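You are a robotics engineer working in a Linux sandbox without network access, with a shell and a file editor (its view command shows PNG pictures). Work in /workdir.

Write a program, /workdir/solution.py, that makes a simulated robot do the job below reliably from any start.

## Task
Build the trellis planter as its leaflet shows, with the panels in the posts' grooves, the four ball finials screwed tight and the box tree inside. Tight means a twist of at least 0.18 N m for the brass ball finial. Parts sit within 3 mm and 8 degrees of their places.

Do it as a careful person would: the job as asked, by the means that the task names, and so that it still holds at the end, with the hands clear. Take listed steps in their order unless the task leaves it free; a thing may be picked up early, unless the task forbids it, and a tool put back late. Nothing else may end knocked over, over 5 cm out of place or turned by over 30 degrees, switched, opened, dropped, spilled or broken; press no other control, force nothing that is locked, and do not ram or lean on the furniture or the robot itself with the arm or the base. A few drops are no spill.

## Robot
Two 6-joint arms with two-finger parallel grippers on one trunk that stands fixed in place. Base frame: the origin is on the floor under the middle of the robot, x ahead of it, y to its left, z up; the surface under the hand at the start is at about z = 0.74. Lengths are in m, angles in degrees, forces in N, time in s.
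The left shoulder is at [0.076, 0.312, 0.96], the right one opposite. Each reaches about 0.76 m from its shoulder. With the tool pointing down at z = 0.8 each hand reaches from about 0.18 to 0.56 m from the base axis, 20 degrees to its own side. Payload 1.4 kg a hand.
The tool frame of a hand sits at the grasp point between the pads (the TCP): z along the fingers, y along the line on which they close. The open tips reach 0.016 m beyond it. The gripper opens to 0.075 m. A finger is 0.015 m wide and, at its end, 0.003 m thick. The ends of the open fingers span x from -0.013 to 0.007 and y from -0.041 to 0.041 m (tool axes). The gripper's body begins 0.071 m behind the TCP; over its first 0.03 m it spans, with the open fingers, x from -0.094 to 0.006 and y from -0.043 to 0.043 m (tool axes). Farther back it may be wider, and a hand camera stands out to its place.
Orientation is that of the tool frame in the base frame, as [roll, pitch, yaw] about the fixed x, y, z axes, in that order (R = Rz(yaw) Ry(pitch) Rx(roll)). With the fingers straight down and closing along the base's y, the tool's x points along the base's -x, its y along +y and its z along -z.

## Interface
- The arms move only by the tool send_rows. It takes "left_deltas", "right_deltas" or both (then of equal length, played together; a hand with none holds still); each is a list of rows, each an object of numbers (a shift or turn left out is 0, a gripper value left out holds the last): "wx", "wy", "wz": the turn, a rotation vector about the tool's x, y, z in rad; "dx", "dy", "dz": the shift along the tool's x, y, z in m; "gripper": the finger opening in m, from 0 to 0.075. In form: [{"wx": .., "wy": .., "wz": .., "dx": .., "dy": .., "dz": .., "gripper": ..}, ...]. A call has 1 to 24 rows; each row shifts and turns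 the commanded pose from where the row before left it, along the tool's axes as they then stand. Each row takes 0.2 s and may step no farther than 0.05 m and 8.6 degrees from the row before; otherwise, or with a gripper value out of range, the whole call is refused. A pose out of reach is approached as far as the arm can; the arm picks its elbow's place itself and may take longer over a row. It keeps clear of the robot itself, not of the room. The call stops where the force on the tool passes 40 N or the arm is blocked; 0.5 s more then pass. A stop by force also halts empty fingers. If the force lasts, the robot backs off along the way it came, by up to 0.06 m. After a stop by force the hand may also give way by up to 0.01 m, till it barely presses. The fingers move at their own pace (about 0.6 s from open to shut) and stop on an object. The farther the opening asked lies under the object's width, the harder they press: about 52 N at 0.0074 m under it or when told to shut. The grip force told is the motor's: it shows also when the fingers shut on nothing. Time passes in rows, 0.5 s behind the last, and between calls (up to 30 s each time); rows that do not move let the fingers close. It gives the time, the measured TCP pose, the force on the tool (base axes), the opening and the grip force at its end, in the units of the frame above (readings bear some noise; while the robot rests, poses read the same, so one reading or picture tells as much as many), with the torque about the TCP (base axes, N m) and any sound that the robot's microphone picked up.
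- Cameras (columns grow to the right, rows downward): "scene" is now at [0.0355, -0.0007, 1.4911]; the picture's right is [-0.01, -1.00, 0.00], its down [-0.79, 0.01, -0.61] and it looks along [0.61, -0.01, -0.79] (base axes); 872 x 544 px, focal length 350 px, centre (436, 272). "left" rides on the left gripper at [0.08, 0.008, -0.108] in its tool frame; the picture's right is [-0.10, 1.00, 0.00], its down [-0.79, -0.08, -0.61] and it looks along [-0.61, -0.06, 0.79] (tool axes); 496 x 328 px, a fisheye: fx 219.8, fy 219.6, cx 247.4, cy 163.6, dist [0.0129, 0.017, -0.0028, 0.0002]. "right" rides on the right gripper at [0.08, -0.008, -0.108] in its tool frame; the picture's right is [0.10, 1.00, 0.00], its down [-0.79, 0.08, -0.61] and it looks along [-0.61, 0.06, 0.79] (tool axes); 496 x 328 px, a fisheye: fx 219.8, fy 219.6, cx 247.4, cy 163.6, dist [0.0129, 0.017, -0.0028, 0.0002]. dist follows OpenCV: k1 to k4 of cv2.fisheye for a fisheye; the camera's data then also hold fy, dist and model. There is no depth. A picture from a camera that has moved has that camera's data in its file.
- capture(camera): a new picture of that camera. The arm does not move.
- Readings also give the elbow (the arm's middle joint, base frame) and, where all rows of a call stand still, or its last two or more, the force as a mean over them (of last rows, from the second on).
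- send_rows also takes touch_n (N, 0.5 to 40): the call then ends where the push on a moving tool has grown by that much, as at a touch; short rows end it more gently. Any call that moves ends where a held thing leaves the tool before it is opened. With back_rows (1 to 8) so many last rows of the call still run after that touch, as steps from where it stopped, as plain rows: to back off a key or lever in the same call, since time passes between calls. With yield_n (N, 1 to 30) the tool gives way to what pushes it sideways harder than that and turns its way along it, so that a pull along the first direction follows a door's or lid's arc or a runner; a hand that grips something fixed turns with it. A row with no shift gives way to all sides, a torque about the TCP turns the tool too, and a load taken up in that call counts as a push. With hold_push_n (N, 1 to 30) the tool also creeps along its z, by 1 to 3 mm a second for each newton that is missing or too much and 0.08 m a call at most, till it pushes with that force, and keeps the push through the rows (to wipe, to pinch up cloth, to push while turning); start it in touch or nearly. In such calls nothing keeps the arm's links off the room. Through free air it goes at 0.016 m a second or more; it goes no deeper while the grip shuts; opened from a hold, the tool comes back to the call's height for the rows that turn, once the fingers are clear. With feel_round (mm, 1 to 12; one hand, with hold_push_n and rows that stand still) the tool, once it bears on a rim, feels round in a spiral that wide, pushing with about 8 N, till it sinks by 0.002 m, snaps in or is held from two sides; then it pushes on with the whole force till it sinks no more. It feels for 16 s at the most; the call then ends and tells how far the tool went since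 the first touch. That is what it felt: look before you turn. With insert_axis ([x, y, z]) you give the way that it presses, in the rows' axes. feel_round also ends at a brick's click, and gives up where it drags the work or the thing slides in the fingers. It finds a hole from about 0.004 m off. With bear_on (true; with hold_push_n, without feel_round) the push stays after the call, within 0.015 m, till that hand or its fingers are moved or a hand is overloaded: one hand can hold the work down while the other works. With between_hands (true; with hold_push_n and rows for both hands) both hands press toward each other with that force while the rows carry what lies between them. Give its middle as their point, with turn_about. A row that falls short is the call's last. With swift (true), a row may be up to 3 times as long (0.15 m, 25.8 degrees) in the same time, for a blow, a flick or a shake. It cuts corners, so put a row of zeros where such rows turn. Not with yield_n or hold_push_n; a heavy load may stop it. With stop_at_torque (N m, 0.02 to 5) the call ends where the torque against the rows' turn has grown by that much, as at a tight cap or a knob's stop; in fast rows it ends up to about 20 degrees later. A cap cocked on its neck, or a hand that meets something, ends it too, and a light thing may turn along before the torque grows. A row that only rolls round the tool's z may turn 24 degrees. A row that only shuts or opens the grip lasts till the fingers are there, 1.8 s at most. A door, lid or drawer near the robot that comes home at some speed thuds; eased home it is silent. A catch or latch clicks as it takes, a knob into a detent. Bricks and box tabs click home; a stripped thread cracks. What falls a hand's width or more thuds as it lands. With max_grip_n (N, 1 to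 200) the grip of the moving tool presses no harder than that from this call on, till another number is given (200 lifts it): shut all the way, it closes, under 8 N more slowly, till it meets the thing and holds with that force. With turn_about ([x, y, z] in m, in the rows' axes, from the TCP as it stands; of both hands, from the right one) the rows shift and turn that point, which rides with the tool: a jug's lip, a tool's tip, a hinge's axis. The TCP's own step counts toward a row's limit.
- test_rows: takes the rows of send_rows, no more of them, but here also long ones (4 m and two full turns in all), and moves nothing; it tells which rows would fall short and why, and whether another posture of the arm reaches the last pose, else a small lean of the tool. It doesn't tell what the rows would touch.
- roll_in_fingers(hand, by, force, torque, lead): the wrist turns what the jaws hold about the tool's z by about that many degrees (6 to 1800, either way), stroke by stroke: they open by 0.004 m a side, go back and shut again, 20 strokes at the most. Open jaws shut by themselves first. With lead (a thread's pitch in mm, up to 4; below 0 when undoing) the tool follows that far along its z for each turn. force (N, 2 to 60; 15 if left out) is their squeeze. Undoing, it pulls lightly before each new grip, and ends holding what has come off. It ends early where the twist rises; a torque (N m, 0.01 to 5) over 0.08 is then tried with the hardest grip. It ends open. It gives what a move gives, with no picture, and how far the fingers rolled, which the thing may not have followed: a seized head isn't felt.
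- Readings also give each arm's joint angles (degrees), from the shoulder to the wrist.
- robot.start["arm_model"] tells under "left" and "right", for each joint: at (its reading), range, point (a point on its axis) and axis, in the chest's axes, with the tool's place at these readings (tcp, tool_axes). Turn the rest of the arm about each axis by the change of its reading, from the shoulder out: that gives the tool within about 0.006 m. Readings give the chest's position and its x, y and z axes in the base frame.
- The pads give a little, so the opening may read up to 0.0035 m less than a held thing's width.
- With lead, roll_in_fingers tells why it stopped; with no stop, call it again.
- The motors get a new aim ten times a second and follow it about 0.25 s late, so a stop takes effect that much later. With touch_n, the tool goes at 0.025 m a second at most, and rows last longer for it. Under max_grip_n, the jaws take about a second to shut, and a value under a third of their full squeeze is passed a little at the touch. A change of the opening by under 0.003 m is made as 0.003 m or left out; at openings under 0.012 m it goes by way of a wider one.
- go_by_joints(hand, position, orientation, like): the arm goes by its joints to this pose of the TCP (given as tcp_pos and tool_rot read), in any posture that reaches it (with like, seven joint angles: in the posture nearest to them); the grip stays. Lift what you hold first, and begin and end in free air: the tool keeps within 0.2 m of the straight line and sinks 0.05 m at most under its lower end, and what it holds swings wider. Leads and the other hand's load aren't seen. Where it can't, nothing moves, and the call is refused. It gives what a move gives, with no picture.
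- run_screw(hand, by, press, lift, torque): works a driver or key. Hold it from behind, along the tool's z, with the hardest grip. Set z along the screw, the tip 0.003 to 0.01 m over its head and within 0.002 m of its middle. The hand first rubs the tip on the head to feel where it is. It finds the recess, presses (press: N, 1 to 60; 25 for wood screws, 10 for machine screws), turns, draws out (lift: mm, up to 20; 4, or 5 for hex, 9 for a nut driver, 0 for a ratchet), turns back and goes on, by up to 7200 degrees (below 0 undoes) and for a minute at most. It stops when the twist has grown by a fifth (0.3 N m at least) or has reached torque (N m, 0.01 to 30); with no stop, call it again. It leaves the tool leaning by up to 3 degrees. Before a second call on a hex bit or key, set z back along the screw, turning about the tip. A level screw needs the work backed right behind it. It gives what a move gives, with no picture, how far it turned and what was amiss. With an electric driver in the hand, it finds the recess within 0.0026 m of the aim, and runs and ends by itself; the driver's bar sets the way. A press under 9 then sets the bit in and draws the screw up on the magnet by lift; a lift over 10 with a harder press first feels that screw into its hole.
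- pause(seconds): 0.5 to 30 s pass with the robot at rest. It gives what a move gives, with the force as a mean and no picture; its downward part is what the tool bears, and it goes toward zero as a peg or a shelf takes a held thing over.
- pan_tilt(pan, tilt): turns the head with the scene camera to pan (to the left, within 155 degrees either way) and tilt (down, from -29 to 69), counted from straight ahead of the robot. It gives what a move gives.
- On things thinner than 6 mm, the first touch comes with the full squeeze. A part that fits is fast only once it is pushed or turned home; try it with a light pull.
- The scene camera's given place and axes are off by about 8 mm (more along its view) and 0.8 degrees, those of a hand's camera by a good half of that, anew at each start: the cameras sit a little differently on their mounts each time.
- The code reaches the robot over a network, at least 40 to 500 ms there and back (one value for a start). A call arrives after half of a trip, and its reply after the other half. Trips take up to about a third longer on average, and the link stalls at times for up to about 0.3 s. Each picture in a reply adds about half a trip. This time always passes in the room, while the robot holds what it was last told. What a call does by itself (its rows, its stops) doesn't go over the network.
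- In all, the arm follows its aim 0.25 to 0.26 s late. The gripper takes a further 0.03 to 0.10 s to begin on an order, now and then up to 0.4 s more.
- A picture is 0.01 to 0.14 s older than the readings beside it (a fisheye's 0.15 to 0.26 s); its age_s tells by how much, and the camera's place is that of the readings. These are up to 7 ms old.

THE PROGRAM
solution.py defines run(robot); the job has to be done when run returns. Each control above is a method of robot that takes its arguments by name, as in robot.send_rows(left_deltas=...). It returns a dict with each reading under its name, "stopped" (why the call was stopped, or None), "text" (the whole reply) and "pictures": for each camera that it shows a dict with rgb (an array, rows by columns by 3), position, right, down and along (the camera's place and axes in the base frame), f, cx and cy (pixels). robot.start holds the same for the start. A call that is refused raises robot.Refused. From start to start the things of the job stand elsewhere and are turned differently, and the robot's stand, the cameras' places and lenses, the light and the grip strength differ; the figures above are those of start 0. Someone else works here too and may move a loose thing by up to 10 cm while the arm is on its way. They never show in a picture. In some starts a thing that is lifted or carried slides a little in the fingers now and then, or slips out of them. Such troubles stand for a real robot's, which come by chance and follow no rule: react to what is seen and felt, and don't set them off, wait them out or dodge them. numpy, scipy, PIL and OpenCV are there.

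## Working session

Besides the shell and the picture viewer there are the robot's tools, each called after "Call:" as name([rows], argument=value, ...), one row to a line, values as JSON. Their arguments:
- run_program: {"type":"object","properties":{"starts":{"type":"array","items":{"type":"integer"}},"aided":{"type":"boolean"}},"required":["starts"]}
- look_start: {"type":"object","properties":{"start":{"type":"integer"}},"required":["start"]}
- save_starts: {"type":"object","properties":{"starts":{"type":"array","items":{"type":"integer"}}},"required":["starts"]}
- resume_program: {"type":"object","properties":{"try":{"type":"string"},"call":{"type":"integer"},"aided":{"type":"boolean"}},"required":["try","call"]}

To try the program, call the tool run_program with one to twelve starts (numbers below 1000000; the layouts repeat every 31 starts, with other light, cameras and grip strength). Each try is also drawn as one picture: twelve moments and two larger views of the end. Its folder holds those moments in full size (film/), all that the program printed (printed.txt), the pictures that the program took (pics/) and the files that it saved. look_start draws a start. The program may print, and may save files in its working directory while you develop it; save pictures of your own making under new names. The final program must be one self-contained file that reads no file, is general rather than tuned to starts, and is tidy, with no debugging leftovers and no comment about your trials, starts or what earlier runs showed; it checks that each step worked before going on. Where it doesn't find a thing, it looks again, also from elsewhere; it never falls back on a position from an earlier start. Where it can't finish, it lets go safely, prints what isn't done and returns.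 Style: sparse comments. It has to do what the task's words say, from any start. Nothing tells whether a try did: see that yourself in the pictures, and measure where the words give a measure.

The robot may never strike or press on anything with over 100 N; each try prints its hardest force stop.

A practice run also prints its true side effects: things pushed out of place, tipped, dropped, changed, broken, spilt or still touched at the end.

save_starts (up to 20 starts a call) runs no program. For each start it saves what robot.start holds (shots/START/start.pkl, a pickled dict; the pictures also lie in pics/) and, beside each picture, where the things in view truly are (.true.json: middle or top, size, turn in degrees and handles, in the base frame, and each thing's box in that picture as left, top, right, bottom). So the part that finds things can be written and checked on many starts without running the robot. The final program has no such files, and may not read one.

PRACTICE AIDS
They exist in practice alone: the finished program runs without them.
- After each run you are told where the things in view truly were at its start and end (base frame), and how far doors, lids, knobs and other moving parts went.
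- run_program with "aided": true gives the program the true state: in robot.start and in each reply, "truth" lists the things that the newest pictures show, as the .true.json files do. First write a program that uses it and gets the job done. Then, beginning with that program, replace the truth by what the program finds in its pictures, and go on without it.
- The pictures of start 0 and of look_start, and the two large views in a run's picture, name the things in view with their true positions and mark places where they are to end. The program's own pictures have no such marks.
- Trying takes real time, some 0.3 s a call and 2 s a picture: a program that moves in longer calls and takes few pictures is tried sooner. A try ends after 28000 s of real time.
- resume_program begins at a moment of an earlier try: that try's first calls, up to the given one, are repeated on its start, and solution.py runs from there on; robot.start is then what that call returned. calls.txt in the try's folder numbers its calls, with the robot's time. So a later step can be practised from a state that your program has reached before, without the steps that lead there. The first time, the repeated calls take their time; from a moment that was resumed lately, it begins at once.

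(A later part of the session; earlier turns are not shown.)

```bash
cd /workdir; ls; wc -l src/*.py dev/*.py; cat src/a_geometry.py src/b_shapes.py
```

```text
dev
kin.py
old
pics
runs
shots
solution.py
src
start0
tools.py
v
   159 src/a_geometry.py
   263 src/b_shapes.py
   344 src/c_estimate.py
   204 src/d_arm.py
    53 src/e_survey.py
   335 src/f_job.py
   294 src/g_build.py
    30 dev/bias.py
    35 dev/bias2.py
    16 dev/body.py
    42 dev/cal1.py
    21 dev/cal2.py
    50 dev/cal3.py
    30 dev/cal4.py
    60 dev/cal5.py
    58 dev/cal6.py
    34 dev/cal7.py
    67 dev/collect.py
    40 dev/colours.py
    29 dev/common.py
    71 dev/dry.py
    27 dev/dv.py
    22 dev/dv2.py
    24 dev/e1.py
   180 dev/e2.py
    23 dev/e3.py
     3 dev/ed.py
    85 dev/hooks.py
     9 dev/make.py
    15 dev/mv.py
    25 dev/mv2.py
     9 dev/plot.py
    32 dev/shapecal.py
    20 dev/show.py
    15 dev/side.py
    20 dev/slim.py
    16 dev/spot.py
    29 dev/stair.py
    13 dev/t1.py
    17 dev/t10.py
    19 dev/t11.py
    21 dev/t12.py
    30 dev/t13.py
     6 dev/t2.py
    30 dev/t3.py
    26 dev/t4.py
    20 dev/t5.py
     9 dev/t6.py
     8 dev/t7.py
     8 dev/t8.py
    15 dev/t9.py
    13 dev/t_survey.py
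    15 dev/x1.py
    20 dev/x_body.py
    20 dev/x_feel.py
    30 dev/x_fin.py
    17 dev/x_prof.py
    21 dev/x_tour.py
  3147 total
"""Builds the trellis planter: posts, panels, top rim, finials and box tree."""
import itertools
from functools import partial

import cv2
import numpy as np
from scipy.linalg import block_diag
from scipy.optimize import linear_sum_assignment
from scipy.sparse.csgraph import dijkstra
from scipy.spatial import ConvexHull
from scipy.spatial.transform import Rotation

MM = 0.001
TABLE = 0.74
UP = np.array([0.0, 0.0, 1.0])


# ---------------------------------------------------------------- poses

def unit(v):
    v = np.asarray(v, float)
    return v / np.maximum(np.linalg.norm(v, axis=-1, keepdims=True), 1e-12)


def wrap(angle, period=360.0):
    return (angle + period / 2) % period - period / 2


def shift(x=0.0, y=0.0, z=0.0):
    T = np.eye(4)
    T[:3, 3] = x, y, z
    return T


def turn(axis, degrees):
    c, s = np.cos(np.radians(degrees)), np.sin(np.radians(degrees))
    i, j = {'x': (1, 2), 'y': (2, 0), 'z': (0, 1)}[axis]
    T = np.eye(4)
    T[i, i], T[i, j], T[j, i], T[j, j] = c, -s, s, c
    return T


def pose_of(rotation, position):
    T = np.eye(4)
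    T[:3, :3], T[:3, 3] = rotation, position
    return T


def inv(T):
    return pose_of(T[:3, :3].T, -T[:3, :3].T @ T[:3, 3])


def apply(T, points):
    return np.asarray(points, float) @ T[:3, :3].T + T[:3, 3]


def step_pose(step):
    return pose_of(Rotation.from_rotvec(step[3:]).as_matrix(), step[:3])


def step_between(A, B):
    """Shift and rotation vector that lead from A to B, in A's axes."""
    D = inv(A) @ B
    return np.r_[D[:3, 3], Rotation.from_matrix(D[:3, :3]).as_rotvec()]


def apart(A, B):
    step = step_between(A, B)
    return np.linalg.norm(step[:3]), np.degrees(np.linalg.norm(step[3:]))


def between(A, B, share):
    return A @ step_pose(step_between(A, B) * share)


def standing(x, y, z, yaw=0.0):
    return shift(x, y, z) @ turn('z', yaw)


def yaw_of(T):
    return np.degrees(np.arctan2(T[1, 0] - T[0, 1], T[0, 0] + T[1, 1]))


def tilt_of(T):
    return np.degrees(np.arccos(np.clip(T[2, 2], -1, 1)))


def pointing(yaw=0.0, lean=0.0, side=0.0):
    """Tool axes: fingers down, then leant so that they point out along yaw."""
    return turn('z', yaw) @ turn('y', -lean) @ turn('x', side) @ turn('y', 180)


# ---------------------------------------------------------------- arm kinematics

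SIGN = {'left': 1.0, 'right': -1.0}
JOINT_LOW = np.array([-148.0, -88, 2, -88, 2, -118])
JOINT_HIGH = np.array([173.0, 118, 175, 88, 178, 118])
UPPER_ARM, FOREARM, WRIST_LINK = 0.264, np.array([0.245, 0.0, 0.06]), 0.074
WRIST_TO_TCP = np.array([0.044, 0.0, 0.1663])
HAND_SPHERES = np.array([[80, 0, -115, 35], [-44, 45, -95, 45], [-44, -45, -95, 45], [-44, 0, -166, 65]]) * MM


def shoulder(side):
    return np.array([0.06, 0.3 * SIGN[side], 0.96])


def link_frames(side, q):
    s = SIGN[side]
    frames = [shift(*shoulder(side)) @ turn('z', -s * q[0])]
    for link in (shift(x=0.02) @ turn('y', q[1]),
                 shift(z=UPPER_ARM) @ turn('y', q[2] - 90),
                 shift(*FOREARM) @ turn('y', q[3] - 90),
                 shift(z=-WRIST_LINK) @ turn('x', s * (q[4] - 90)),
                 turn('z', s * q[5]),
                 turn('y', 180) @ shift(*WRIST_TO_TCP)):
        frames.append(frames[-1] @ link)
    return frames


def forward(side, q):
    return link_frames(side, q)[-1]


def joint_twists(side, q, about):
    """Motion of the point `about` and turn of the tool for one radian of each joint."""
    s, columns = SIGN[side], []
    for frame, axis, sign in zip(link_frames(side, q), (2, 1, 1, 1, 0, 2), (-s, 1, 1, 1, s, s)):
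        spin = sign * frame[:3, axis]
        columns.append(np.r_[np.cross(spin, about - frame[:3, 3]), spin])
    return np.array(columns).T


def inverse(side, T):
    """Joint angles for a tool pose, and their least distance from a limit (below 0: out of reach)."""
    s = SIGN[side]
    wrist = apply(T, -WRIST_TO_TCP) - shoulder(side)
    swing = np.degrees(np.arctan2(wrist[1], wrist[0]))
    M = turn('z', -swing) @ T @ turn('y', 180)
    pitch = np.arctan2(M[0, 2], M[2, 2])
    out = np.hypot(wrist[0], wrist[1]) - 0.02 + WRIST_LINK * np.sin(pitch)
    up = wrist[2] + WRIST_LINK * np.cos(pitch)
    fore = np.linalg.norm(FOREARM)
    cos_bend = (out ** 2 + up ** 2 - UPPER_ARM ** 2 - fore ** 2) / (2 * UPPER_ARM * fore)
    bend = np.arccos(np.clip(cos_bend, -1, 1))
    q2 = np.arctan2(out, up) - np.arctan2(fore * np.sin(bend), UPPER_ARM + fore * np.cos(bend))
    q3 = bend + np.arctan2(FOREARM[2], FOREARM[0])
    q = np.degrees([-s * np.radians(swing), q2, q3, pitch - q2 - q3 + np.pi,
                    np.pi / 2 - s * np.arcsin(np.clip(M[1, 2], -1, 1)), s * np.arctan2(M[1, 0], M[1, 1])])
    stretch = np.degrees(bend) / 2 if cos_bend < 1 else 100 * (1 - cos_bend)
    return q, min((q - JOINT_LOW).min(), (JOINT_HIGH - q).min(), stretch, body_room(side, T) / MM)


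def body_room(side, T):
    """How far the hand and its camera stay from the robot's own trunk and shoulder."""
    centres = apply(T, HAND_SPHERES[:, :3])
    trunk = np.hypot(np.maximum(centres[:, 0] - 0.158, 0), np.maximum(centres[:, 2] - 0.915, 0))
    out = np.maximum(np.hypot(*(centres - shoulder(side))[:, :2].T) - 0.055, 0)
    column = np.hypot(out, np.maximum(centres[:, 2] - 1.02, 0))
    return (np.minimum(trunk, column) - HAND_SPHERES[:, 3]).min()


# ---------------------------------------------------------------- shapes

class Shape:
    """A part's edges as sample points and its bulk as convex solids. Given in mm, kept in m.

    An edge with a weight below 0 marks a place where the part is plain."""

    def __init__(self, spacing=2.5):
        self.spacing = spacing * MM
        self.samples = np.zeros((0, 13))
        self.cones, self.balls, self.solids, self.paints = [], [], [], []
        self.skin = np.zeros((0, 3))

    def edge(self, a, b, face1, face2, weight=1.0):
        a, b = np.array(a) * MM, np.array(b) * MM
        count = max(2, round(np.linalg.norm(b - a) / self.spacing))
        rows = [np.r_[a + f * (b - a), unit(b - a), face1, face2, weight]
                for f in (np.arange(count) + 0.75) / (count + 0.5)]
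        self.samples = np.vstack([self.samples, rows])

    def outline(self, corners, z, face, weight=1.0):
        """A level polygon; material lies to the left of its sides."""
        for a, b in zip(corners, np.roll(corners, -1, axis=0)):
            self.edge([*a, z], [*b, z], face, unit([b[1] - a[1], a[0] - b[0], 0]), weight)

    def uprights(self, corners, z0, z1, weight=1.0):
        for a, b, c in zip(np.roll(corners, 1, axis=0), corners, np.roll(corners, -1, axis=0)):
            n1, n2 = unit([b[1] - a[1], a[0] - b[0], 0]), unit([c[1] - b[1], b[0] - c[0], 0])
            if np.cross(n1, n2)[2] > 0:
                self.edge([*b, z0], [*b, z1], n1, n2, weight)

    def circle(self, centre, radius, face, outward=1.0, weight=1.0):
        ways = np.c_[ring(1.0, max(10, round(2 * np.pi * radius * MM / self.spacing)))]
        rows = [np.r_[(np.array(centre) + radius * np.r_[way, 0]) * MM, -way[1], way[0], 0, face, outward * way, 0, weight]
                for way in ways]
        self.samples = np.vstack([self.samples, rows])

    def cone(self, centre, z0, r0, z1, r1, weight=1.0):
        self.cones.append((np.array(centre) * MM, z0 * MM, r0 * MM, z1 * MM, r1 * MM, weight))

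    def ball(self, centre, radius, lowest, weight=1.0):
        self.balls.append((np.array(centre) * MM, radius * MM, lowest * MM, weight))

    def solid(self, corners):
        corners = np.array(corners) * MM
        hull = ConvexHull(corners)
        self.solids.append(np.unique(hull.equations.round(7), axis=0))
        for i, j in {tuple(sorted(pair)) for face in hull.simplices for pair in itertools.combinations(face, 2)}:
            count = int(np.linalg.norm(corners[i] - corners[j]) / (12 * MM)) + 2
            self.skin = np.vstack([self.skin, np.linspace(corners[i], corners[j], count)])
        self.skin = np.unique(self.skin.round(5), axis=0)

    def prism(self, corners, z0, z1, top=None):
        top = corners if top is None else top
        self.solid([[*c, z0] for c in corners] + [[*c, z1] for c in top])

    def paint(self, tint, spots, z, weight=1.0):
        """Spots at which a picture shows this colour, or, with a weight below 0, does not."""
        self.paints.append((tint, np.array([[*spot, h] for spot in spots for h in np.ravel(z)]) * MM, weight))

    def edges_from(self, eye):
        """Points, tangents and weights of the edges that face the eye."""
        point, tangent, n1, n2 = (self.samples[:, i:i + 3] for i in (0, 3, 6, 9))
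        sight = unit(eye - point)
        facing = np.maximum((sight * n1).sum(1), (sight * n2).sum(1)) > 0.08
        parts = [np.c_[point, tangent, self.samples[:, 12]][facing]]
        for centre, z0, r0, z1, r1, weight in self.cones:
            count = max(2, round((z1 - z0) / self.spacing))
            f = (np.arange(count) + 0.75) / (count + 0.5)
            slope, off = (r1 - r0) / (z1 - z0), eye[:2] - centre
            cosine = (r0 + slope * (eye[2] - z0)) / np.linalg.norm(off)
            for side in (1, -1) if abs(cosine) < 0.95 else ():
                a = np.arctan2(off[1], off[0]) + side * np.arccos(cosine)
                out = np.array([np.cos(a), np.sin(a), 0])
                point = np.r_[centre, z0] + np.outer(f * (z1 - z0), UP) + np.outer(r0 + f * (r1 - r0), out)
                parts.append(np.c_[point, np.tile(np.r_[unit(UP + slope * out), weight], (count, 1))])
        for centre, radius, lowest, weight in self.balls:
            sight, sine = unit(eye - centre), radius / np.linalg.norm(eye - centre)
            across = unit(np.cross(sight, [0.1, 0.2, 1]))
            ways = ring(1.0, max(24, round(7 * radius / self.spacing))) @ [across, np.cross(sight, across)]
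            point = centre + radius * (sine * sight + np.sqrt(1 - sine ** 2) * ways)
            parts.append(np.c_[point, np.cross(sight, ways), np.full(len(ways), weight)][point[:, 2] > lowest])
        return np.vstack(parts)

    def hides(self, eye, points):
        hidden = np.zeros(len(points), bool)
        for planes in self.solids:
            height = points @ planes[:, :3].T + planes[:, 3]
            rate = planes[:, :3] @ eye + planes[:, 3] - height
            crossing = -height / np.where(np.abs(rate) < 1e-9, 1e-9, rate)
            enter = np.where(rate < -1e-9, crossing, 0).max(1)
            hidden |= np.where(rate < -1e-9, 1, crossing).min(1) > np.maximum(enter, 0)
        return hidden

    def distance(self, points):
        """A lower bound on how far the nearest of the points lies outside."""
        return min(((points @ planes[:, :3].T + planes[:, 3]).max(1).min() for planes in self.solids), default=1.0)


def square(half_x, half_y=None, centre=(0.0, 0.0)):
    half_y = half_x if half_y is None else half_y
    return np.array([[-half_x, -half_y], [half_x, -half_y], [half_x, half_y], [-half_x, half_y]]) + centre


def ring(radius, count=12):
    angles = np.arange(count) * 2 * np.pi / count
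    return radius * np.column_stack([np.cos(angles), np.sin(angles)])


def border(half):
    return np.vstack([square(half), square(half, half / 3), square(half / 3, half)])


def base_shape():
    shape = Shape(3.0)
    shape.outline(square(75.6), 26, UP)
    shape.outline(square(75.8), 8, -UP, 0.3)
    shape.uprights(square(75.6), 10, 24, 0.3)
    shape.prism(square(74.8), 8.5, 25.5)
    shape.circle([0, 0, 31], 31.9, UP, -1, 0.3)
    for corner in square(56):
        shape.uprights(square(4, centre=corner), 28, 103, 0.5)
        shape.cone(corner, 113, 2.5, 131, 2.5)
        shape.prism(square(3.6, centre=corner), 26, 108)
        shape.prism(ring(2.1, 6) + corner, 108, 133)
    shape.paint('slate', np.vstack([border(67), square(12)]), 26)
    shape.paint('slate', border(90), 20, -1.0)
    return shape


def post_shape():
    shape, h, g, d = Shape(2.0), 12, 3.8, 7.55
    section = np.array([[-h, -h], [h, -h], [h, -g], [d, -g], [d, g], [h, g],
                        [h, h], [g, h], [g, d], [-g, d], [-g, h], [-h, h]])
    shape.outline(section, 86, UP, 1.5)
    shape.outline(square(4.5)[::-1], 86, UP, 1.5)
    shape.outline(section, 0, -UP, 0.7)
    shape.uprights(section, 1, 85, 0.5)
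    shape.prism(square(11.6), 0.4, 85.6)
    shape.paint('green', square(5), (15, 70), 0.4)
    return shape


def panel_shape():
    shape = Shape(2.5)
    shape.outline(square(47.5, 3), 85, UP)
    shape.outline(square(47.5, 3), 0, -UP, 0.5)
    shape.uprights(square(47.5, 3), 1, 84, 0.5)
    for x, z in itertools.product((-47.5, 47.5), (0, 85)):
        shape.edge([x, -2, z], [x, 2, z], [np.sign(x), 0, 0], UP if z else -UP, 4.0)
    for x, z in itertools.product((-47.5, 47.5), range(6, 40, 4)):
        shape.edge([x, -1, z], [x, 1, z], [np.sign(x), 0, 0], [np.sign(x), 0, 0], -4.0)
    shape.prism(square(47.1, 2.7), 0.4, 84.6)
    shape.paint('white', [(-35, 0), (0, 0), (35, 0)], (50, 78), 0.3)
    return shape


def rack_shape():
    shape = Shape(5.0)
    shape.outline(square(112.5, 125, (0, 75)), 8, UP, 0.3)
    shape.prism(square(112, 124.5, (0, 75)), 0, 7.5)
    shape.prism(square(103, 57, (0, 130)), 7, 26)
    shape.paint('board', border(1) * [102, 115] + [0, 75], 8, 0.6)
    shape.paint('board', border(1) * [125, 138] + [0, 75], 0, -0.6)
    return shape


def rim_shape():
    shape = Shape(3.0)
    shape.outline(square(71), 10, UP)
    shape.outline(square(71), 0, -UP, 0.5)
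    shape.uprights(square(71), 1, 9, 0.5)
    shape.outline(square(44)[::-1], 10, UP)
    for corner in square(56):
        shape.circle([*corner, 10], 3.5, UP, -1)
    for quarter in range(4):
        shape.prism(square(70.6, 13.1, (0, 57.5)) @ turn('z', 90 * quarter)[:2, :2], 0.4, 9.6)
    shape.paint('green', np.vstack([border(64), border(51)]), 10)
    shape.paint('green', np.vstack([border(84), square(28)]), 10, -1.0)
    return shape


def rest_shape():
    shape = Shape()
    shape.prism(square(75), 0, 16)
    return shape


def finial_shape():
    shape = Shape(1.6)
    shape.ball([0, 0, BALL_HEIGHT / MM], 13.45, 10)
    shape.circle([0, 0, 0], 9, -UP, 1, 0.7)
    shape.circle([0, 0, 2.5], 9, UP, 1, 0.7)
    shape.prism(ring(8.6), 0.3, 2.2)
    shape.prism(ring(6), 2, 9)
    shape.solid([[*c, BALL_HEIGHT / MM + z] for z, r in ((-11.5, 5), (-5, 11.4), (5, 11.4), (11.5, 5)) for c in ring(r)])
    shape.paint('brass', ring(8, 8), 19.5)
    shape.paint('brass', ring(23, 10), 19.5, -2.0)
    return shape


def tree_shape():
    shape = Shape(3.0)
    shape.cone([0, 0], 3, 28.3, 72, 34.9)
    shape.cone([0, 0], 77, 39, 89, 39)
    shape.circle([0, 0, 0], 28, -UP, 1, 0.5)
    shape.circle([0, 0, 76], 39, -UP, 1, 0.5)
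    shape.circle([0, 0, 90], 39, UP)
    shape.circle([0, 0, 90], 31, UP, -1, 0.5)
    shape.cone([0, 0], 97, 4, 137, 3.7)
    shape.ball([0, 0, CROWN_HEIGHT / MM], 27.5, 143, 0.5)
    shape.prism(ring(27.5, 16), 0.5, 76, ring(34.6, 16))
    shape.prism(ring(38.5, 16), 76.5, 89.5)
    shape.prism(ring(3.2, 6), 89, 142)
    shape.solid([[*c, CROWN_HEIGHT / MM + z] for z, r in ((-25, 10), (-11, 24.5), (11, 24.5), (25, 10)) for c in ring(r)])
    shape.paint('clay', np.vstack([ring(20, 8)]), (5, 30))
    shape.paint('clay', ring(50, 10), 10, -0.5)
    shape.paint('green', ring(17, 6), (90, 167), 0.6)
    return shape


def finger_shapes(mirror):
    """One finger, from its pad's plane outward: the edges that the hand's camera sees, and its bulk."""
    outer = np.array([[5.82, 3.24, 14], [6.26, 4.36, 6], [5.73, 6.41, -4], [7.16, 8.08, -16],
                      [6.34, 15.08, -30], [6.45, 19.87, -42]])
    inner = np.array([[-6.53, 0.21, 14], [-14.38, 0.1, 5], [-26.04, 0.71, -8], [-45.76, 2.1, -30]])
    tip = np.array([[5.82, 0.6, 15.85], [5.82, 2.85, 15.85]])
    flip, toward_camera = np.array([1, mirror, 1]), unit([0.6, 0, -0.8])
    edges, bulk = Shape(1.8), Shape()
    for line in (outer, inner, tip):
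        for a, b in zip(line * flip, line[1:] * flip):
            edges.edge(a, b, toward_camera, toward_camera, 2.0 if line is tip else 1.0)
    for z0, z1 in ((17, -16), (-16, -72)):
        corners = []
        for z in (z0, z1):
            back = np.interp(z, [-72, -30, -8, 17], [-85, -47, -27.5, -6])
            thick = np.interp(z, [-72, -16, 17], [36, 10, 4.5])
            corners += [[x, y, z] for x in (8, back) for y in (-1, thick if x > 0 else 0.8 * thick)]
        bulk.solid(np.array(corners) * flip)
    return edges, bulk


def hand_shape():
    shape = Shape()
    shape.prism(square(52, 68, (-43, 0)), -110, -67)
    shape.prism(ring(36, 8) + [-44, 0], -200, -110)
    return shape


def camera_shape():
    shape = Shape()
    shape.prism(square(18), -34, 2)
    return shape


SLAB_TOP, POST_TOP, RIM_TOP, STUD_TOP = 26 * MM, 112 * MM, 122 * MM, 133 * MM
POST_LENGTH, PANEL_HEIGHT, ROD_OFFSET = 86 * MM, 85 * MM, 56 * MM
BALL_HEIGHT, CROWN_HEIGHT = 19.5 * MM, 167 * MM
REST_TOP, RACK_ROW = 17 * MM, np.array([-87, -29, 29, 87]) * MM
SHAPES = {'base': base_shape(), 'post': post_shape(), 'panel': panel_shape(), 'rack': rack_shape(),
          'rim': rim_shape(), 'rest': rest_shape(), 'finial': finial_shape(), 'tree': tree_shape()}
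```

```bash
cd /workdir; cat src/c_estimate.py src/d_arm.py
```

```text
# ---------------------------------------------------------------- pictures

class View:
    """A picture and the frame of the camera that took it."""

    def __init__(self, picture, camera):
        self.camera = camera
        self.rgb = picture['rgb'].astype(np.float32)
        self.focal = np.array([picture['f'], picture.get('fy', picture['f'])])
        self.centre = np.array([picture['cx'], picture['cy']]) - 0.5
        self.dist = picture.get('dist')
        self.maps = {}
        self.usable = np.zeros(self.rgb.shape[:2], np.uint8)
        self.usable[4:-4, 4:-4] = 1
        if self.dist is not None:
            rows, cols = np.indices(self.usable.shape)
            self.usable[np.hypot(cols - self.centre[0], rows - self.centre[1]) > 1.09 * self.focal[0]] = 0

    def bend(self, theta):
        k, t2 = self.dist, theta ** 2
        return theta * (1 + t2 * (k[0] + t2 * (k[1] + t2 * (k[2] + t2 * k[3]))))

    def lens(self, points):
        """Pixels of points given in the camera's frame."""
        if self.dist is None:
            return points[..., :2] / np.maximum(points[..., 2:], 1e-3) * self.focal + self.centre
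        r = np.maximum(np.hypot(points[..., 0], points[..., 1]), 1e-9)
        scale = self.bend(np.minimum(np.arctan2(r, points[..., 2]), 1.6)) / r
        return points[..., :2] * scale[..., None] * self.focal + self.centre

    def pixels(self, points):
        return self.lens(apply(inv(self.camera.pose), points))

    def look_up(self, image, pixels):
        height, width = image.shape[:2]
        cols = np.clip(pixels[..., 0] + 0.5, 0, width - 1).astype(int)
        rows = np.clip(pixels[..., 1] + 0.5, 0, height - 1).astype(int)
        return image[rows, cols]

    def sample(self, image, pixels):
        flat = pixels.reshape(len(pixels), -1, 2).astype(np.float32)
        values = cv2.remap(image, flat, None, cv2.INTER_CUBIC, borderMode=cv2.BORDER_REPLICATE)
        return values.reshape(pixels.shape[:-1] + image.shape[2:])

    def edge_maps(self, blur):
        """How clearly the picture has an edge, for each of eight directions of its normal."""
        if blur not in self.maps:
            smooth = cv2.GaussianBlur(self.rgb, (0, 0), 0.8)
            gx, gy = cv2.Sobel(smooth, -1, 1, 0, scale=1 / 8), cv2.Sobel(smooth, -1, 0, 1, scale=1 / 8)
            xx, xy, yy = (gx * gx).sum(2), (gx * gy).sum(2), (gy * gy).sum(2)
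            clear = self.usable / (xx + yy + 8.0 ** 2) / 0.6
            layers = []
            for a in np.arange(8) * np.pi / 4:
                layer = np.maximum((xx - yy) * np.cos(a) + 2 * xy * np.sin(a) - 0.4 * (xx + yy), 0) * clear
                layer = cv2.GaussianBlur(layer.astype(np.float32), (0, 0), blur)
                layers.append(layer - 0.7 * cv2.GaussianBlur(layer, (0, 0), 3 * blur + 3))
            self.maps[blur] = np.stack(layers, -1)
        return self.maps[blur]

    def edge_scores(self, points, tangents, weights, moves, blur):
        """Mean edge evidence for the points under each of several rigid moves."""
        maps, scores = self.edge_maps(blur), []
        to_camera = (inv(self.camera.pose) @ moves).astype(np.float32)
        both = np.vstack([points, points + MM * tangents]).astype(np.float32)
        for part in np.array_split(to_camera, len(moves) * len(points) // 200000 + 1):
            uv = self.lens(both @ part[:, :3, :3].transpose(0, 2, 1) + part[:, None, :3, 3])
            uv, along = uv[:, :len(points)], uv[:, len(points):] - uv[:, :len(points)]
            layer = np.rint(np.arctan2(along[..., 0], -along[..., 1]) * 8 / np.pi).astype(int) % 8
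            cols = np.clip(uv[..., 0] + 0.5, 0, maps.shape[1] - 1).astype(int)
            rows = np.clip(uv[..., 1] + 0.5, 0, maps.shape[0] - 1).astype(int)
            scores.append(maps[rows, cols, layer] @ weights / weights.clip(0).sum())
        return np.concatenate(scores)


def camera_pose(picture):
    axes = np.column_stack([picture['right'], picture['down'], picture['along']])
    return pose_of(Rotation.from_matrix(axes).as_matrix(), picture['position'])


class Edges:
    """The edge samples of one body that a view should show."""

    def __init__(self, view, body, screens):
        self.view, self.body = view, body
        pose, eye = body.pose, view.camera.at
        rows = body.shape.edges_from(apply(inv(pose), eye))
        world, tangents = apply(pose, rows[:, :3]), rows[:, 3:6] @ pose[:3, :3].T
        uv = view.pixels(world)
        along = (view.pixels(world + 1e-4 * tangents) - uv) / 1e-4
        keep = view.look_up(view.usable, uv) > 0
        for screen in {body, *screens}:
            to_screen = inv(screen.pose)
            keep[keep] = ~screen.shape.hides(apply(to_screen, eye), apply(to_screen, world[keep]))
        density = np.clip(np.linalg.norm(along, axis=1) * body.shape.spacing / 2.5, 0.1, 1.3)
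        self.points, self.tangents, self.uv = rows[keep, :3], tangents[keep], uv[keep]
        self.normal, self.weight = unit(along[keep, ::-1] * [1, -1]), (rows[:, 6] * density)[keep]
        self.found, self.strength = self.uv.copy(), np.zeros(len(self.uv))

    def world(self):
        return apply(self.body.pose, self.points)

    def measure(self, reach):
        """Finds, across each sample, the likeliest edge of the picture."""
        if not len(self.uv):
            return self
        s = np.arange(-np.ceil(reach) - 1.5, np.ceil(reach) + 1.6, 0.5)
        tangent = self.normal[:, ::-1] * [1, -1]
        grid = (self.uv[:, None, None] + s[None, :, None, None] * self.normal[:, None, None]
                + np.array([-1.2, 0, 1.2])[None, None, :, None] * tangent[:, None, None])
        profile = self.view.sample(self.view.rgb, grid).mean(2)
        slope = np.linalg.norm(profile[:, 3:] + profile[:, 2:-1] - profile[:, 1:-2] - profile[:, :-3], axis=2) / 2
        s = (s[1:-2] + s[2:-1]) / 2
        before, peak, after = slope[:, :-2], slope[:, 1:-1], slope[:, 2:]
        offset = s[1:-1] + 0.25 * (before - after) / np.minimum(before - 2 * peak + after, -1e-6)
        strength = peak ** 2 / (peak ** 2 + FAINT_EDGE ** 2) * ((peak >= before) & (peak > after))
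        score = strength * np.sqrt(peak) * np.exp(-(offset / reach) ** 2 * 1.5) * (np.abs(offset) < reach + 0.5)
        best = np.arange(len(score)), score.argmax(1)
        self.strength = strength[best] * (score[best] > 0)
        self.found = self.uv + self.normal * np.where(self.strength > 0, offset[best], 0)[:, None]
        return self

    def misses(self):
        return ((self.found - self.view.pixels(self.world())) * self.normal).sum(1)

    def slopes(self, about):
        """How far each sample moves across its edge for a shift of the body and a turn about a point."""
        world = self.world()
        uv = self.view.pixels(world + 1e-5 * np.eye(4, 3, -1)[:, None])
        slope = ((uv[1:] - uv[0]) * self.normal).sum(2).T / 1e-5
        return np.c_[slope, np.cross(world - about, slope)]

    def extent(self):
        return float(self.weight.clip(0).sum())

    def hits(self):
        return float((self.weight * self.strength * (np.abs(self.misses()) < 1.0)).sum())


def agreement(sets):
    """The share of the expected edges that the picture confirms."""
    return sum(edges.hits() for edges in sets) / (sum(edges.extent() for edges in sets) + 2.0)


FAINT_EDGE, EDGE_NOISE = 8.0, 1.2


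# ---------------------------------------------------------------- estimating poses

def doubt(shifts, turns):
    """Standard deviations of a pose, from mm and degrees."""
    return np.r_[np.broadcast_to(shifts, 3) * MM, np.radians(np.broadcast_to(turns, 3))]


class Frame:
    """A pose on a parent frame. Its errors are a shift and a turn about `pivot`, in its own axes."""

    def __init__(self, parent, local, shape=None, pivot=(0.0, 0.0, 0.0)):
        self.parent, self.local, self.shape, self.pivot = parent, local, shape, shift(*pivot)

    @property
    def pose(self):
        return self.local if self.parent is None else self.parent.pose @ self.local

    @property
    def at(self):
        return self.pose[:3, 3]

    def move(self, step):
        self.local = self.local @ self.pivot @ step_pose(step) @ inv(self.pivot)

    def twists(self, about):
        frame = self.pose @ self.pivot
        axes = frame[:3, :3]
        return np.block([[axes, np.cross(axes.T, about - frame[:3, 3]).T], [np.zeros((3, 3)), axes]])


class JointErrors(Frame):
    """The tool's frame; its errors are those of the arm's joint readings, in degrees."""

    def __init__(self, parent, arm):
        super().__init__(parent, np.zeros(6))
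        self.arm = arm

    @property
    def pose(self):
        return self.arm.pose

    def move(self, step):
        self.local = self.local + step

    def twists(self, about):
        return joint_twists(self.arm.side, self.arm.joints, about) * np.pi / 180


class Estimate:
    """A Kalman filter over all uncertain frames, fed by the edges that the pictures show."""

    def __init__(self):
        self.slots, self.cov = {}, np.zeros((0, 0))
        self.random = np.random.default_rng(0)

    def forget(self, frame, spread, keep=0.0):
        """Sets how uncertain a frame is; `keep` is the share of its old error that stays."""
        if frame not in self.slots:
            self.slots[frame] = slice(len(self.cov), len(self.cov) + 6)
            self.cov = block_diag(self.cov, np.zeros((6, 6)))
        slot = self.slots[frame]
        self.cov[slot] *= np.reshape(keep, (-1, 1))
        self.cov[:, slot] *= keep
        self.cov[slot, slot] += np.diag(np.square(spread))
        return frame

    def loosen(self, frame, spread):
        self.forget(frame, spread, 1.0)

    def twists(self, frame, about):
        result = np.zeros((6, len(self.cov)))
        while frame is not None:
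            if frame in self.slots:
                result[:, self.slots[frame]] = frame.twists(about)
            frame = frame.parent
        return result

    def relative(self, body, other, about):
        return self.twists(body, about) - self.twists(other, about)

    def move(self, step):
        for frame, slot in self.slots.items():
            if step[slot].any():
                frame.move(step[slot])

    def state(self):
        return [frame.local for frame in self.slots], self.cov.copy()

    def restore(self, state):
        for frame, local in zip(self.slots, state[0]):
            frame.local = local
        self.cov = state[1].copy()

    def pin(self, view, body, pixels):
        """Takes the body's place in the picture as known to so many pixels."""
        uv = view.pixels(body.at + 1e-5 * np.eye(4, 3, -1))
        slopes = (uv[1:] - uv[0]).T / 1e-5 @ self.relative(body, view.camera, body.at)[:3]
        shared = self.cov @ slopes.T
        self.cov = self.cov - shared @ np.linalg.solve(slopes @ shared + pixels ** 2 * np.eye(2), shared.T)

    def candidates(self, view, bodies, screens, count=3):
        """The likeliest places of the bodies, taken as one, each as a move in the world."""
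        sets = [Edges(view, body, screens) for body in bodies]
        points, tangents = np.vstack([e.world() for e in sets]), np.vstack([e.tangents for e in sets])
        weights = np.concatenate([e.weight for e in sets])
        if weights.clip(0).sum() < LEAST_EDGE:
            return []
        some = self.random.permutation(len(points))[:160]
        points, tangents, weights, centre = points[some], tangents[some], weights[some], points.mean(0)
        relative = self.relative(bodies[0], view.camera, centre)
        root = np.linalg.cholesky(relative @ self.cov @ relative.T + 1e-13 * np.eye(6))
        flow = (view.pixels(points + 1e-3 * (root[:3].T[:, None] + np.cross(root[3:].T[:, None], points - centre)))
                - view.pixels(points)).reshape(6, -1) / 1e-3
        power, axes = np.linalg.eigh(flow @ flow.T / len(points))
        size = np.sqrt(np.maximum(power, 1e-6))
        if size.max() < 0.6:
            return [np.eye(4)]

        def moves(draws):
            twists = draws @ (root @ axes).T
            result = np.tile(np.eye(4), (len(draws), 1, 1))
            result[:, :3, :3] = Rotation.from_rotvec(twists[:, 3:]).as_matrix()
            result[:, :3, 3] = centre + twists[:, :3] - result[:, :3, :3] @ centre
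            return result

        def ranked(draws, blur):
            scores = view.edge_scores(points, tangents, weights, moves(draws), blur)
            return draws[np.argsort(0.001 * (draws ** 2).sum(1) - scores)]

        blur = 1.3 if np.prod(1 + 2.5 * size) < 15000 else 2.6
        total = int(np.clip(np.prod(1 + 3.2 * size / blur), 300, 25000))
        draws = ranked(self.random.normal(0, 1.4, (total, 6)) * (size > 0.3), blur)
        for stride in (blur, 0.8):
            seeds = distinct(draws, size, 2.0, 16)
            near = self.random.normal(0, 1, (80, 1, 6)) * np.minimum(0.6 * stride / size, 0.7)
            draws = ranked(np.vstack([seeds, (seeds + near).reshape(-1, 6)]), 1.3)
        return moves(distinct(draws, size, 3.0, count))

    def displace(self, view, body, move):
        """Makes the least change of the unknowns that moves the body so against the camera."""
        wanted, total = inv(view.camera.pose) @ move @ body.pose, np.zeros(len(self.cov))
        for _ in range(2):
            goal, pose = view.camera.pose @ wanted, body.pose
            twist = np.r_[goal[:3, 3] - pose[:3, 3], Rotation.from_matrix(goal[:3, :3] @ pose[:3, :3].T).as_rotvec()]
            relative = self.relative(body, view.camera, pose[:3, 3])
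            spread = relative @ self.cov @ relative.T + np.diag(doubt(0.2, 0.1) ** 2)
            step = self.cov @ relative.T @ np.linalg.solve(spread, twist)
            self.move(step)
            total += step
        return total

    def fit(self, view, bodies, screens, change):
        """Lays the bodies' edges on the picture's and tells how well they agree."""
        identity = np.eye(len(self.cov))
        for reach in (3.0, 2.0, 1.4, 1.4):
            sets = [Edges(view, body, screens).measure(reach) for body in bodies]
            for scale in (0.5 * reach, 0.3 * reach):
                information, pull = np.zeros_like(self.cov), np.zeros(len(self.cov))
                for edges in sets:
                    about, miss = edges.body.at, edges.misses()
                    relative, slopes = self.relative(edges.body, view.camera, about), edges.slopes(about)
                    weight = edges.weight.clip(0) * edges.strength / (1 + (miss / scale) ** 2) / EDGE_NOISE ** 2
                    information += relative.T @ (slopes.T * weight) @ slopes @ relative
                    pull += relative.T @ (slopes.T @ (weight * miss))
                system = identity + self.cov @ information
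                wanted = np.linalg.solve(system, self.cov @ (pull + information @ change))
                self.move(wanted - change)
                change = wanted
        cov = np.linalg.solve(system, self.cov)
        self.cov = (cov + cov.T) / 2
        return agreement(sets)

    def find(self, view, bodies, screens, least):
        """Looks for the bodies near where they are expected, and keeps what it learns if they are there."""
        before = self.state()
        best, found = 0.0, before
        for move in self.candidates(view, bodies, screens):
            share = self.fit(view, bodies, screens, self.displace(view, bodies[0], move))
            if share > best + 0.01:
                best, found = share, self.state()
            self.restore(before)
        if best >= least:
            self.restore(found)
        return best


LEAST_EDGE = 8.0


def distinct(draws, scale, gap, count):
    """The first draws that lie at least `gap` apart."""
    chosen, draws = [], draws[:3000]
    while len(draws) and len(chosen) < count:
        chosen.append(draws[0])
        draws = draws[np.linalg.norm((draws - draws[0]) * scale, axis=1) > gap]
    return np.array(chosen)


# ---------------------------------------------------------------- arms

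class Trouble(Exception):
    """A step could not be done."""


FRICTION = np.array([0.4, 1.25, 0.95, 0.8, 0.7, 0.62])
STIFFNESS = np.array([80.0, 80, 80, 10, 10, 10])
BACKLASH = np.array([0.13, 0.08, 0.08, 0.05, 0.05, 0.1])
JOINT_DOUBT = np.array([1.0, 1.2, 1.4, 1.6, 1.4, 2.0])
JOINT_PLAY = np.array([0.08, 0.12, 0.15, 0.2, 0.15, 0.2])
ROW_KEYS = ('dx', 'dy', 'dz', 'wx', 'wy', 'wz')
FULL_OPENING = 75 * MM
THREAD_PITCH = 1 * MM


def read_pose(reply, side):
    rotation = Rotation.from_euler('xyz', reply[side + '_tool_rot'], degrees=True)
    return pose_of(rotation.as_matrix(), reply[side + '_tcp_pos'])


class Arm:
    """One arm, moved in true poses: it allows for the joints' errors, friction and sag."""

    def __init__(self, robot, side, estimate):
        self.robot, self.side, self.estimate = robot, side, estimate
        self.errors = estimate.forget(JointErrors(None, self), JOINT_DOUBT)
        self.tool = estimate.forget(JointErrors(self.errors, self), JOINT_PLAY)
        mount = inv(read_pose(robot.start, side)) @ camera_pose(robot.start['pictures'][side])
        self.camera = estimate.forget(Frame(self.tool, mount), doubt((3.5, 3.5, 5.5), 0.4))
        shapes = [finger_shapes(mirror) for mirror in (1, -1)]
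        self.outlines = [Frame(self.tool, np.eye(4), edges) for edges, _ in shapes]
        self.fingers = [Frame(self.tool, np.eye(4), bulk) for _, bulk in shapes]
        self.bulk = [*self.fingers, Frame(self.tool, np.eye(4), hand_shape())]
        self.housing = Frame(self.tool, mount, camera_shape())
        self.palm = Frame(self.tool, np.eye(4), pivot=(-3 * MM, 0, 7 * MM))
        self.reading = inverse(side, read_pose(robot.start, side))[0]
        self.slack, self.sag, self.friction = np.zeros(6), np.zeros(6), FRICTION.copy()
        self.command, self.held, self.load = None, None, 0.0
        self.take(robot.start)

    @property
    def joints(self):
        return self.reading + self.slack + self.errors.local + self.tool.local

    @property
    def pose(self):
        return forward(self.side, self.joints)

    def margin(self, pose):
        return inverse(self.side, pose)[1]

    def take(self, reply, through=()):
        """Takes in a reply's readings; `through` are the readings passed on the way."""
        way = np.diff([self.reading, *through, inverse(self.side, read_pose(reply, self.side))[0]], axis=0)
        for step in way:
            self.slack = np.clip(self.slack - step, -BACKLASH, BACKLASH)
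        self.reading = self.reading + way.sum(0)
        keep = np.exp(-np.abs(way).sum() / 60)
        self.tool.local = self.tool.local * keep
        self.estimate.forget(self.tool, JOINT_PLAY * np.sqrt(1 - keep ** 2), keep)
        self.estimate.loosen(self.errors, np.full(6, 0.04 * np.sqrt(1 - keep ** 2)))
        self.gap = reply[self.side + '_finger_gap']
        for finger, mirror in zip(self.outlines + self.fingers, (1, -1, 1, -1)):
            finger.local = shift(y=mirror * self.gap / 2)

    def droop(self, q):
        """How far above these joint angles the motors must aim to hold the arm and its load there."""
        if not self.load:
            return self.sag
        centre = apply(forward(self.side, q) @ inv(self.pose), self.held.at)
        return self.sag + np.degrees(9.81 * self.load * joint_twists(self.side, q, centre)[2] / STIFFNESS)

    def drag(self, q):
        """How far friction holds each joint back; at the shoulder it grows with the reach."""
        reach = np.linalg.norm((forward(self.side, q)[:3, 3] - shoulder(self.side))[:2])
        return self.friction * [1, 0.4 + 2 * reach, 1, 1, 1, 1]

    def resync(self):
        """Sets the commanded pose, which a stop leaves unknown, to where the arm is."""
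        pose = forward(self.side, self.reading + self.droop(self.joints))
        position = pose[:3, 3].round(4)
        angles = Rotation.from_matrix(pose[:3, :3]).as_euler('xyz', degrees=True).round(1)
        self.take(self.robot.go_by_joints(hand=self.side, position=position.tolist(), orientation=angles.tolist()))
        self.command = pose_of(Rotation.from_euler('xyz', angles, degrees=True).as_matrix(), position)

    def send(self, aims, opening=None, through=()):
        """Plays one row for each joint aim. Returns whether all of them ran."""
        if self.command is None:
            self.resync()
        rows = []
        for aim in aims:
            goal = forward(self.side, aim)
            distance, angle = apart(self.command, goal)
            for left in range(int(max(distance / 0.048, angle / 8.3)) + 1, 0, -1):
                step = (step_between(self.command, goal) / left).round(4)
                self.command = self.command @ step_pose(step)
                rows.append(dict(zip(ROW_KEYS, step.tolist())))
        if opening is not None:
            rows[0]['gripper'] = opening
        for first in range(0, len(rows), 24):
            reply = self.robot.send_rows(**{self.side + '_deltas': rows[first:first + 24]})
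            if reply['stopped'] or cut_short(reply):
                self.take(reply)
                self.resync()
                return False
        self.take(reply, through)
        return True

    def follow(self, path, opening=None, free=True, lead=0.0):
        """Moves through true joint angles, one row each. In free air it learns from where it ends."""
        path = np.vstack([self.joints, path]) - self.errors.local - self.tool.local
        speed = np.diff(path, axis=0)
        pace = np.abs(speed).max(1, keepdims=True)
        way = np.clip(speed / (pace + 1e-6) * pace.sum() / 0.1, -1, 1)
        readings = path[1:] + way * BACKLASH - (1 - np.abs(way)) * self.slack
        aims = [q + sense * self.drag(q) + self.droop(q) + lead for q, sense in zip(readings, way)]
        done = self.send(aims + [aims[-1]] * 2 + [readings[-1] + self.droop(readings[-1])], opening, readings[:-3])
        moving = np.abs(speed[-8:].sum(0)) > 0.8
        if free and not done:
            raise Trouble('the arm was stopped on its way')
        if free:
            error = np.clip(readings[-1] - self.reading, -1.5, 1.5) * moving
            self.friction = np.clip(self.friction + 0.08 * error * way[-1], 0.6 * FRICTION, 1.5 * FRICTION)
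            self.sag += 0.15 * error
        return done

    def line(self, *poses, speed=0.02, **options):
        """Moves along straight lines; `speed` is the longest row."""
        path, start = [], self.pose
        for goal in poses:
            distance, angle = apart(start, goal)
            path += [between(start, goal, share) for share in eased(max(distance / speed, angle / (250 * speed)))]
            start = goal
        solved = [inverse(self.side, pose) for pose in path]
        if min(margin for _, margin in solved) < min(0.0, self.margin(self.pose)):
            raise Trouble('a pose is out of reach')
        return self.follow([q for q, _ in solved], **options)

    def settle(self, goal):
        """Moves to a pose at which the hand may touch something. Returns how far from it it stays."""
        for _ in range(3):
            if not self.line(goal, free=False) or not 2 * MM < apart(self.pose, goal)[0] < 9 * MM:
                break
        return apart(self.pose, goal)[0]

    def rise(self, height, **options):
        """Goes straight up, as far as the reach allows."""
        goals = [shift(z=z) @ self.pose for z in np.linspace(height, 0, 8)]
        self.line(next(goal for goal in goals if self.margin(goal) >= min(self.margin(self.pose), 2) - 1e-6), **options)

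    def swing(self, goal, **options):
        """Moves straight in joint space."""
        start, (end, margin) = self.joints, inverse(self.side, goal)
        if margin < 0:
            raise Trouble('a pose is out of reach')
        distance, angle = apart(self.pose, goal)
        rows = max(distance / 0.03, angle / 6.5, np.abs(end - start).max() / 7)
        return self.follow([start + share * (end - start) for share in eased(rows)], **options)

    def haul(self, pose, lead):
        """Pulls a load along the table, aiming ahead by `lead`. Returns the lead that it should have had."""
        self.line(pose, speed=0.01, free=False, lead=lead)
        lead = np.clip(lead + 0.8 * (inverse(self.side, pose)[0] - self.joints), -7, 7)
        self.relax()
        return lead

    def relax(self):
        """Stops pressing on whatever the hand touches."""
        return self.send([self.reading + self.droop(self.joints)])

    def feel(self):
        """Presses straight down and feels round for a hole. Returns whether it ended in one."""
        reply = self.robot.send_rows(hold_push_n=6, feel_round=4, insert_axis=(-self.pose[2, :3]).round(3).tolist(),
                                     **{self.side + '_deltas': [{'dz': 0.0}] * 3})
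        self.take(reply)
        self.resync()
        return 'it sank' in (reply['stopped'] or '')

    def grip(self, opening, force=200):
        rows = {self.side + '_deltas': [{'gripper': float(opening)}]}
        self.take(self.robot.send_rows(max_grip_n=force, **rows))

    def roll(self, degrees, torque):
        """Turns what lies between the jaws clockwise. Returns how far, and whether it met that torque."""
        reply = self.robot.roll_in_fingers(hand=self.side, by=degrees, force=20, torque=torque,
                                           lead=np.sign(degrees) * THREAD_PITCH / MM)
        self.take(reply)
        self.resync()
        return reply['fingers rolled'], 'rose to the torque' in reply['text']


def eased(rows):
    """Shares of a move, row by row, that start and end gently; `rows` is its length at full speed."""
    steps = np.r_[0.35, 0.7, np.ones(int(np.ceil(max(rows - 2.2, 0)))), 0.7, 0.35, 0.15]
    if rows < 1:
        steps = np.ones(int(4 + 3 * rows))
    return np.cumsum(steps) / steps.sum()


def cut_short(reply):
    return 'commanded pose' in reply['text'] or 'out of reach' in reply['text']
```

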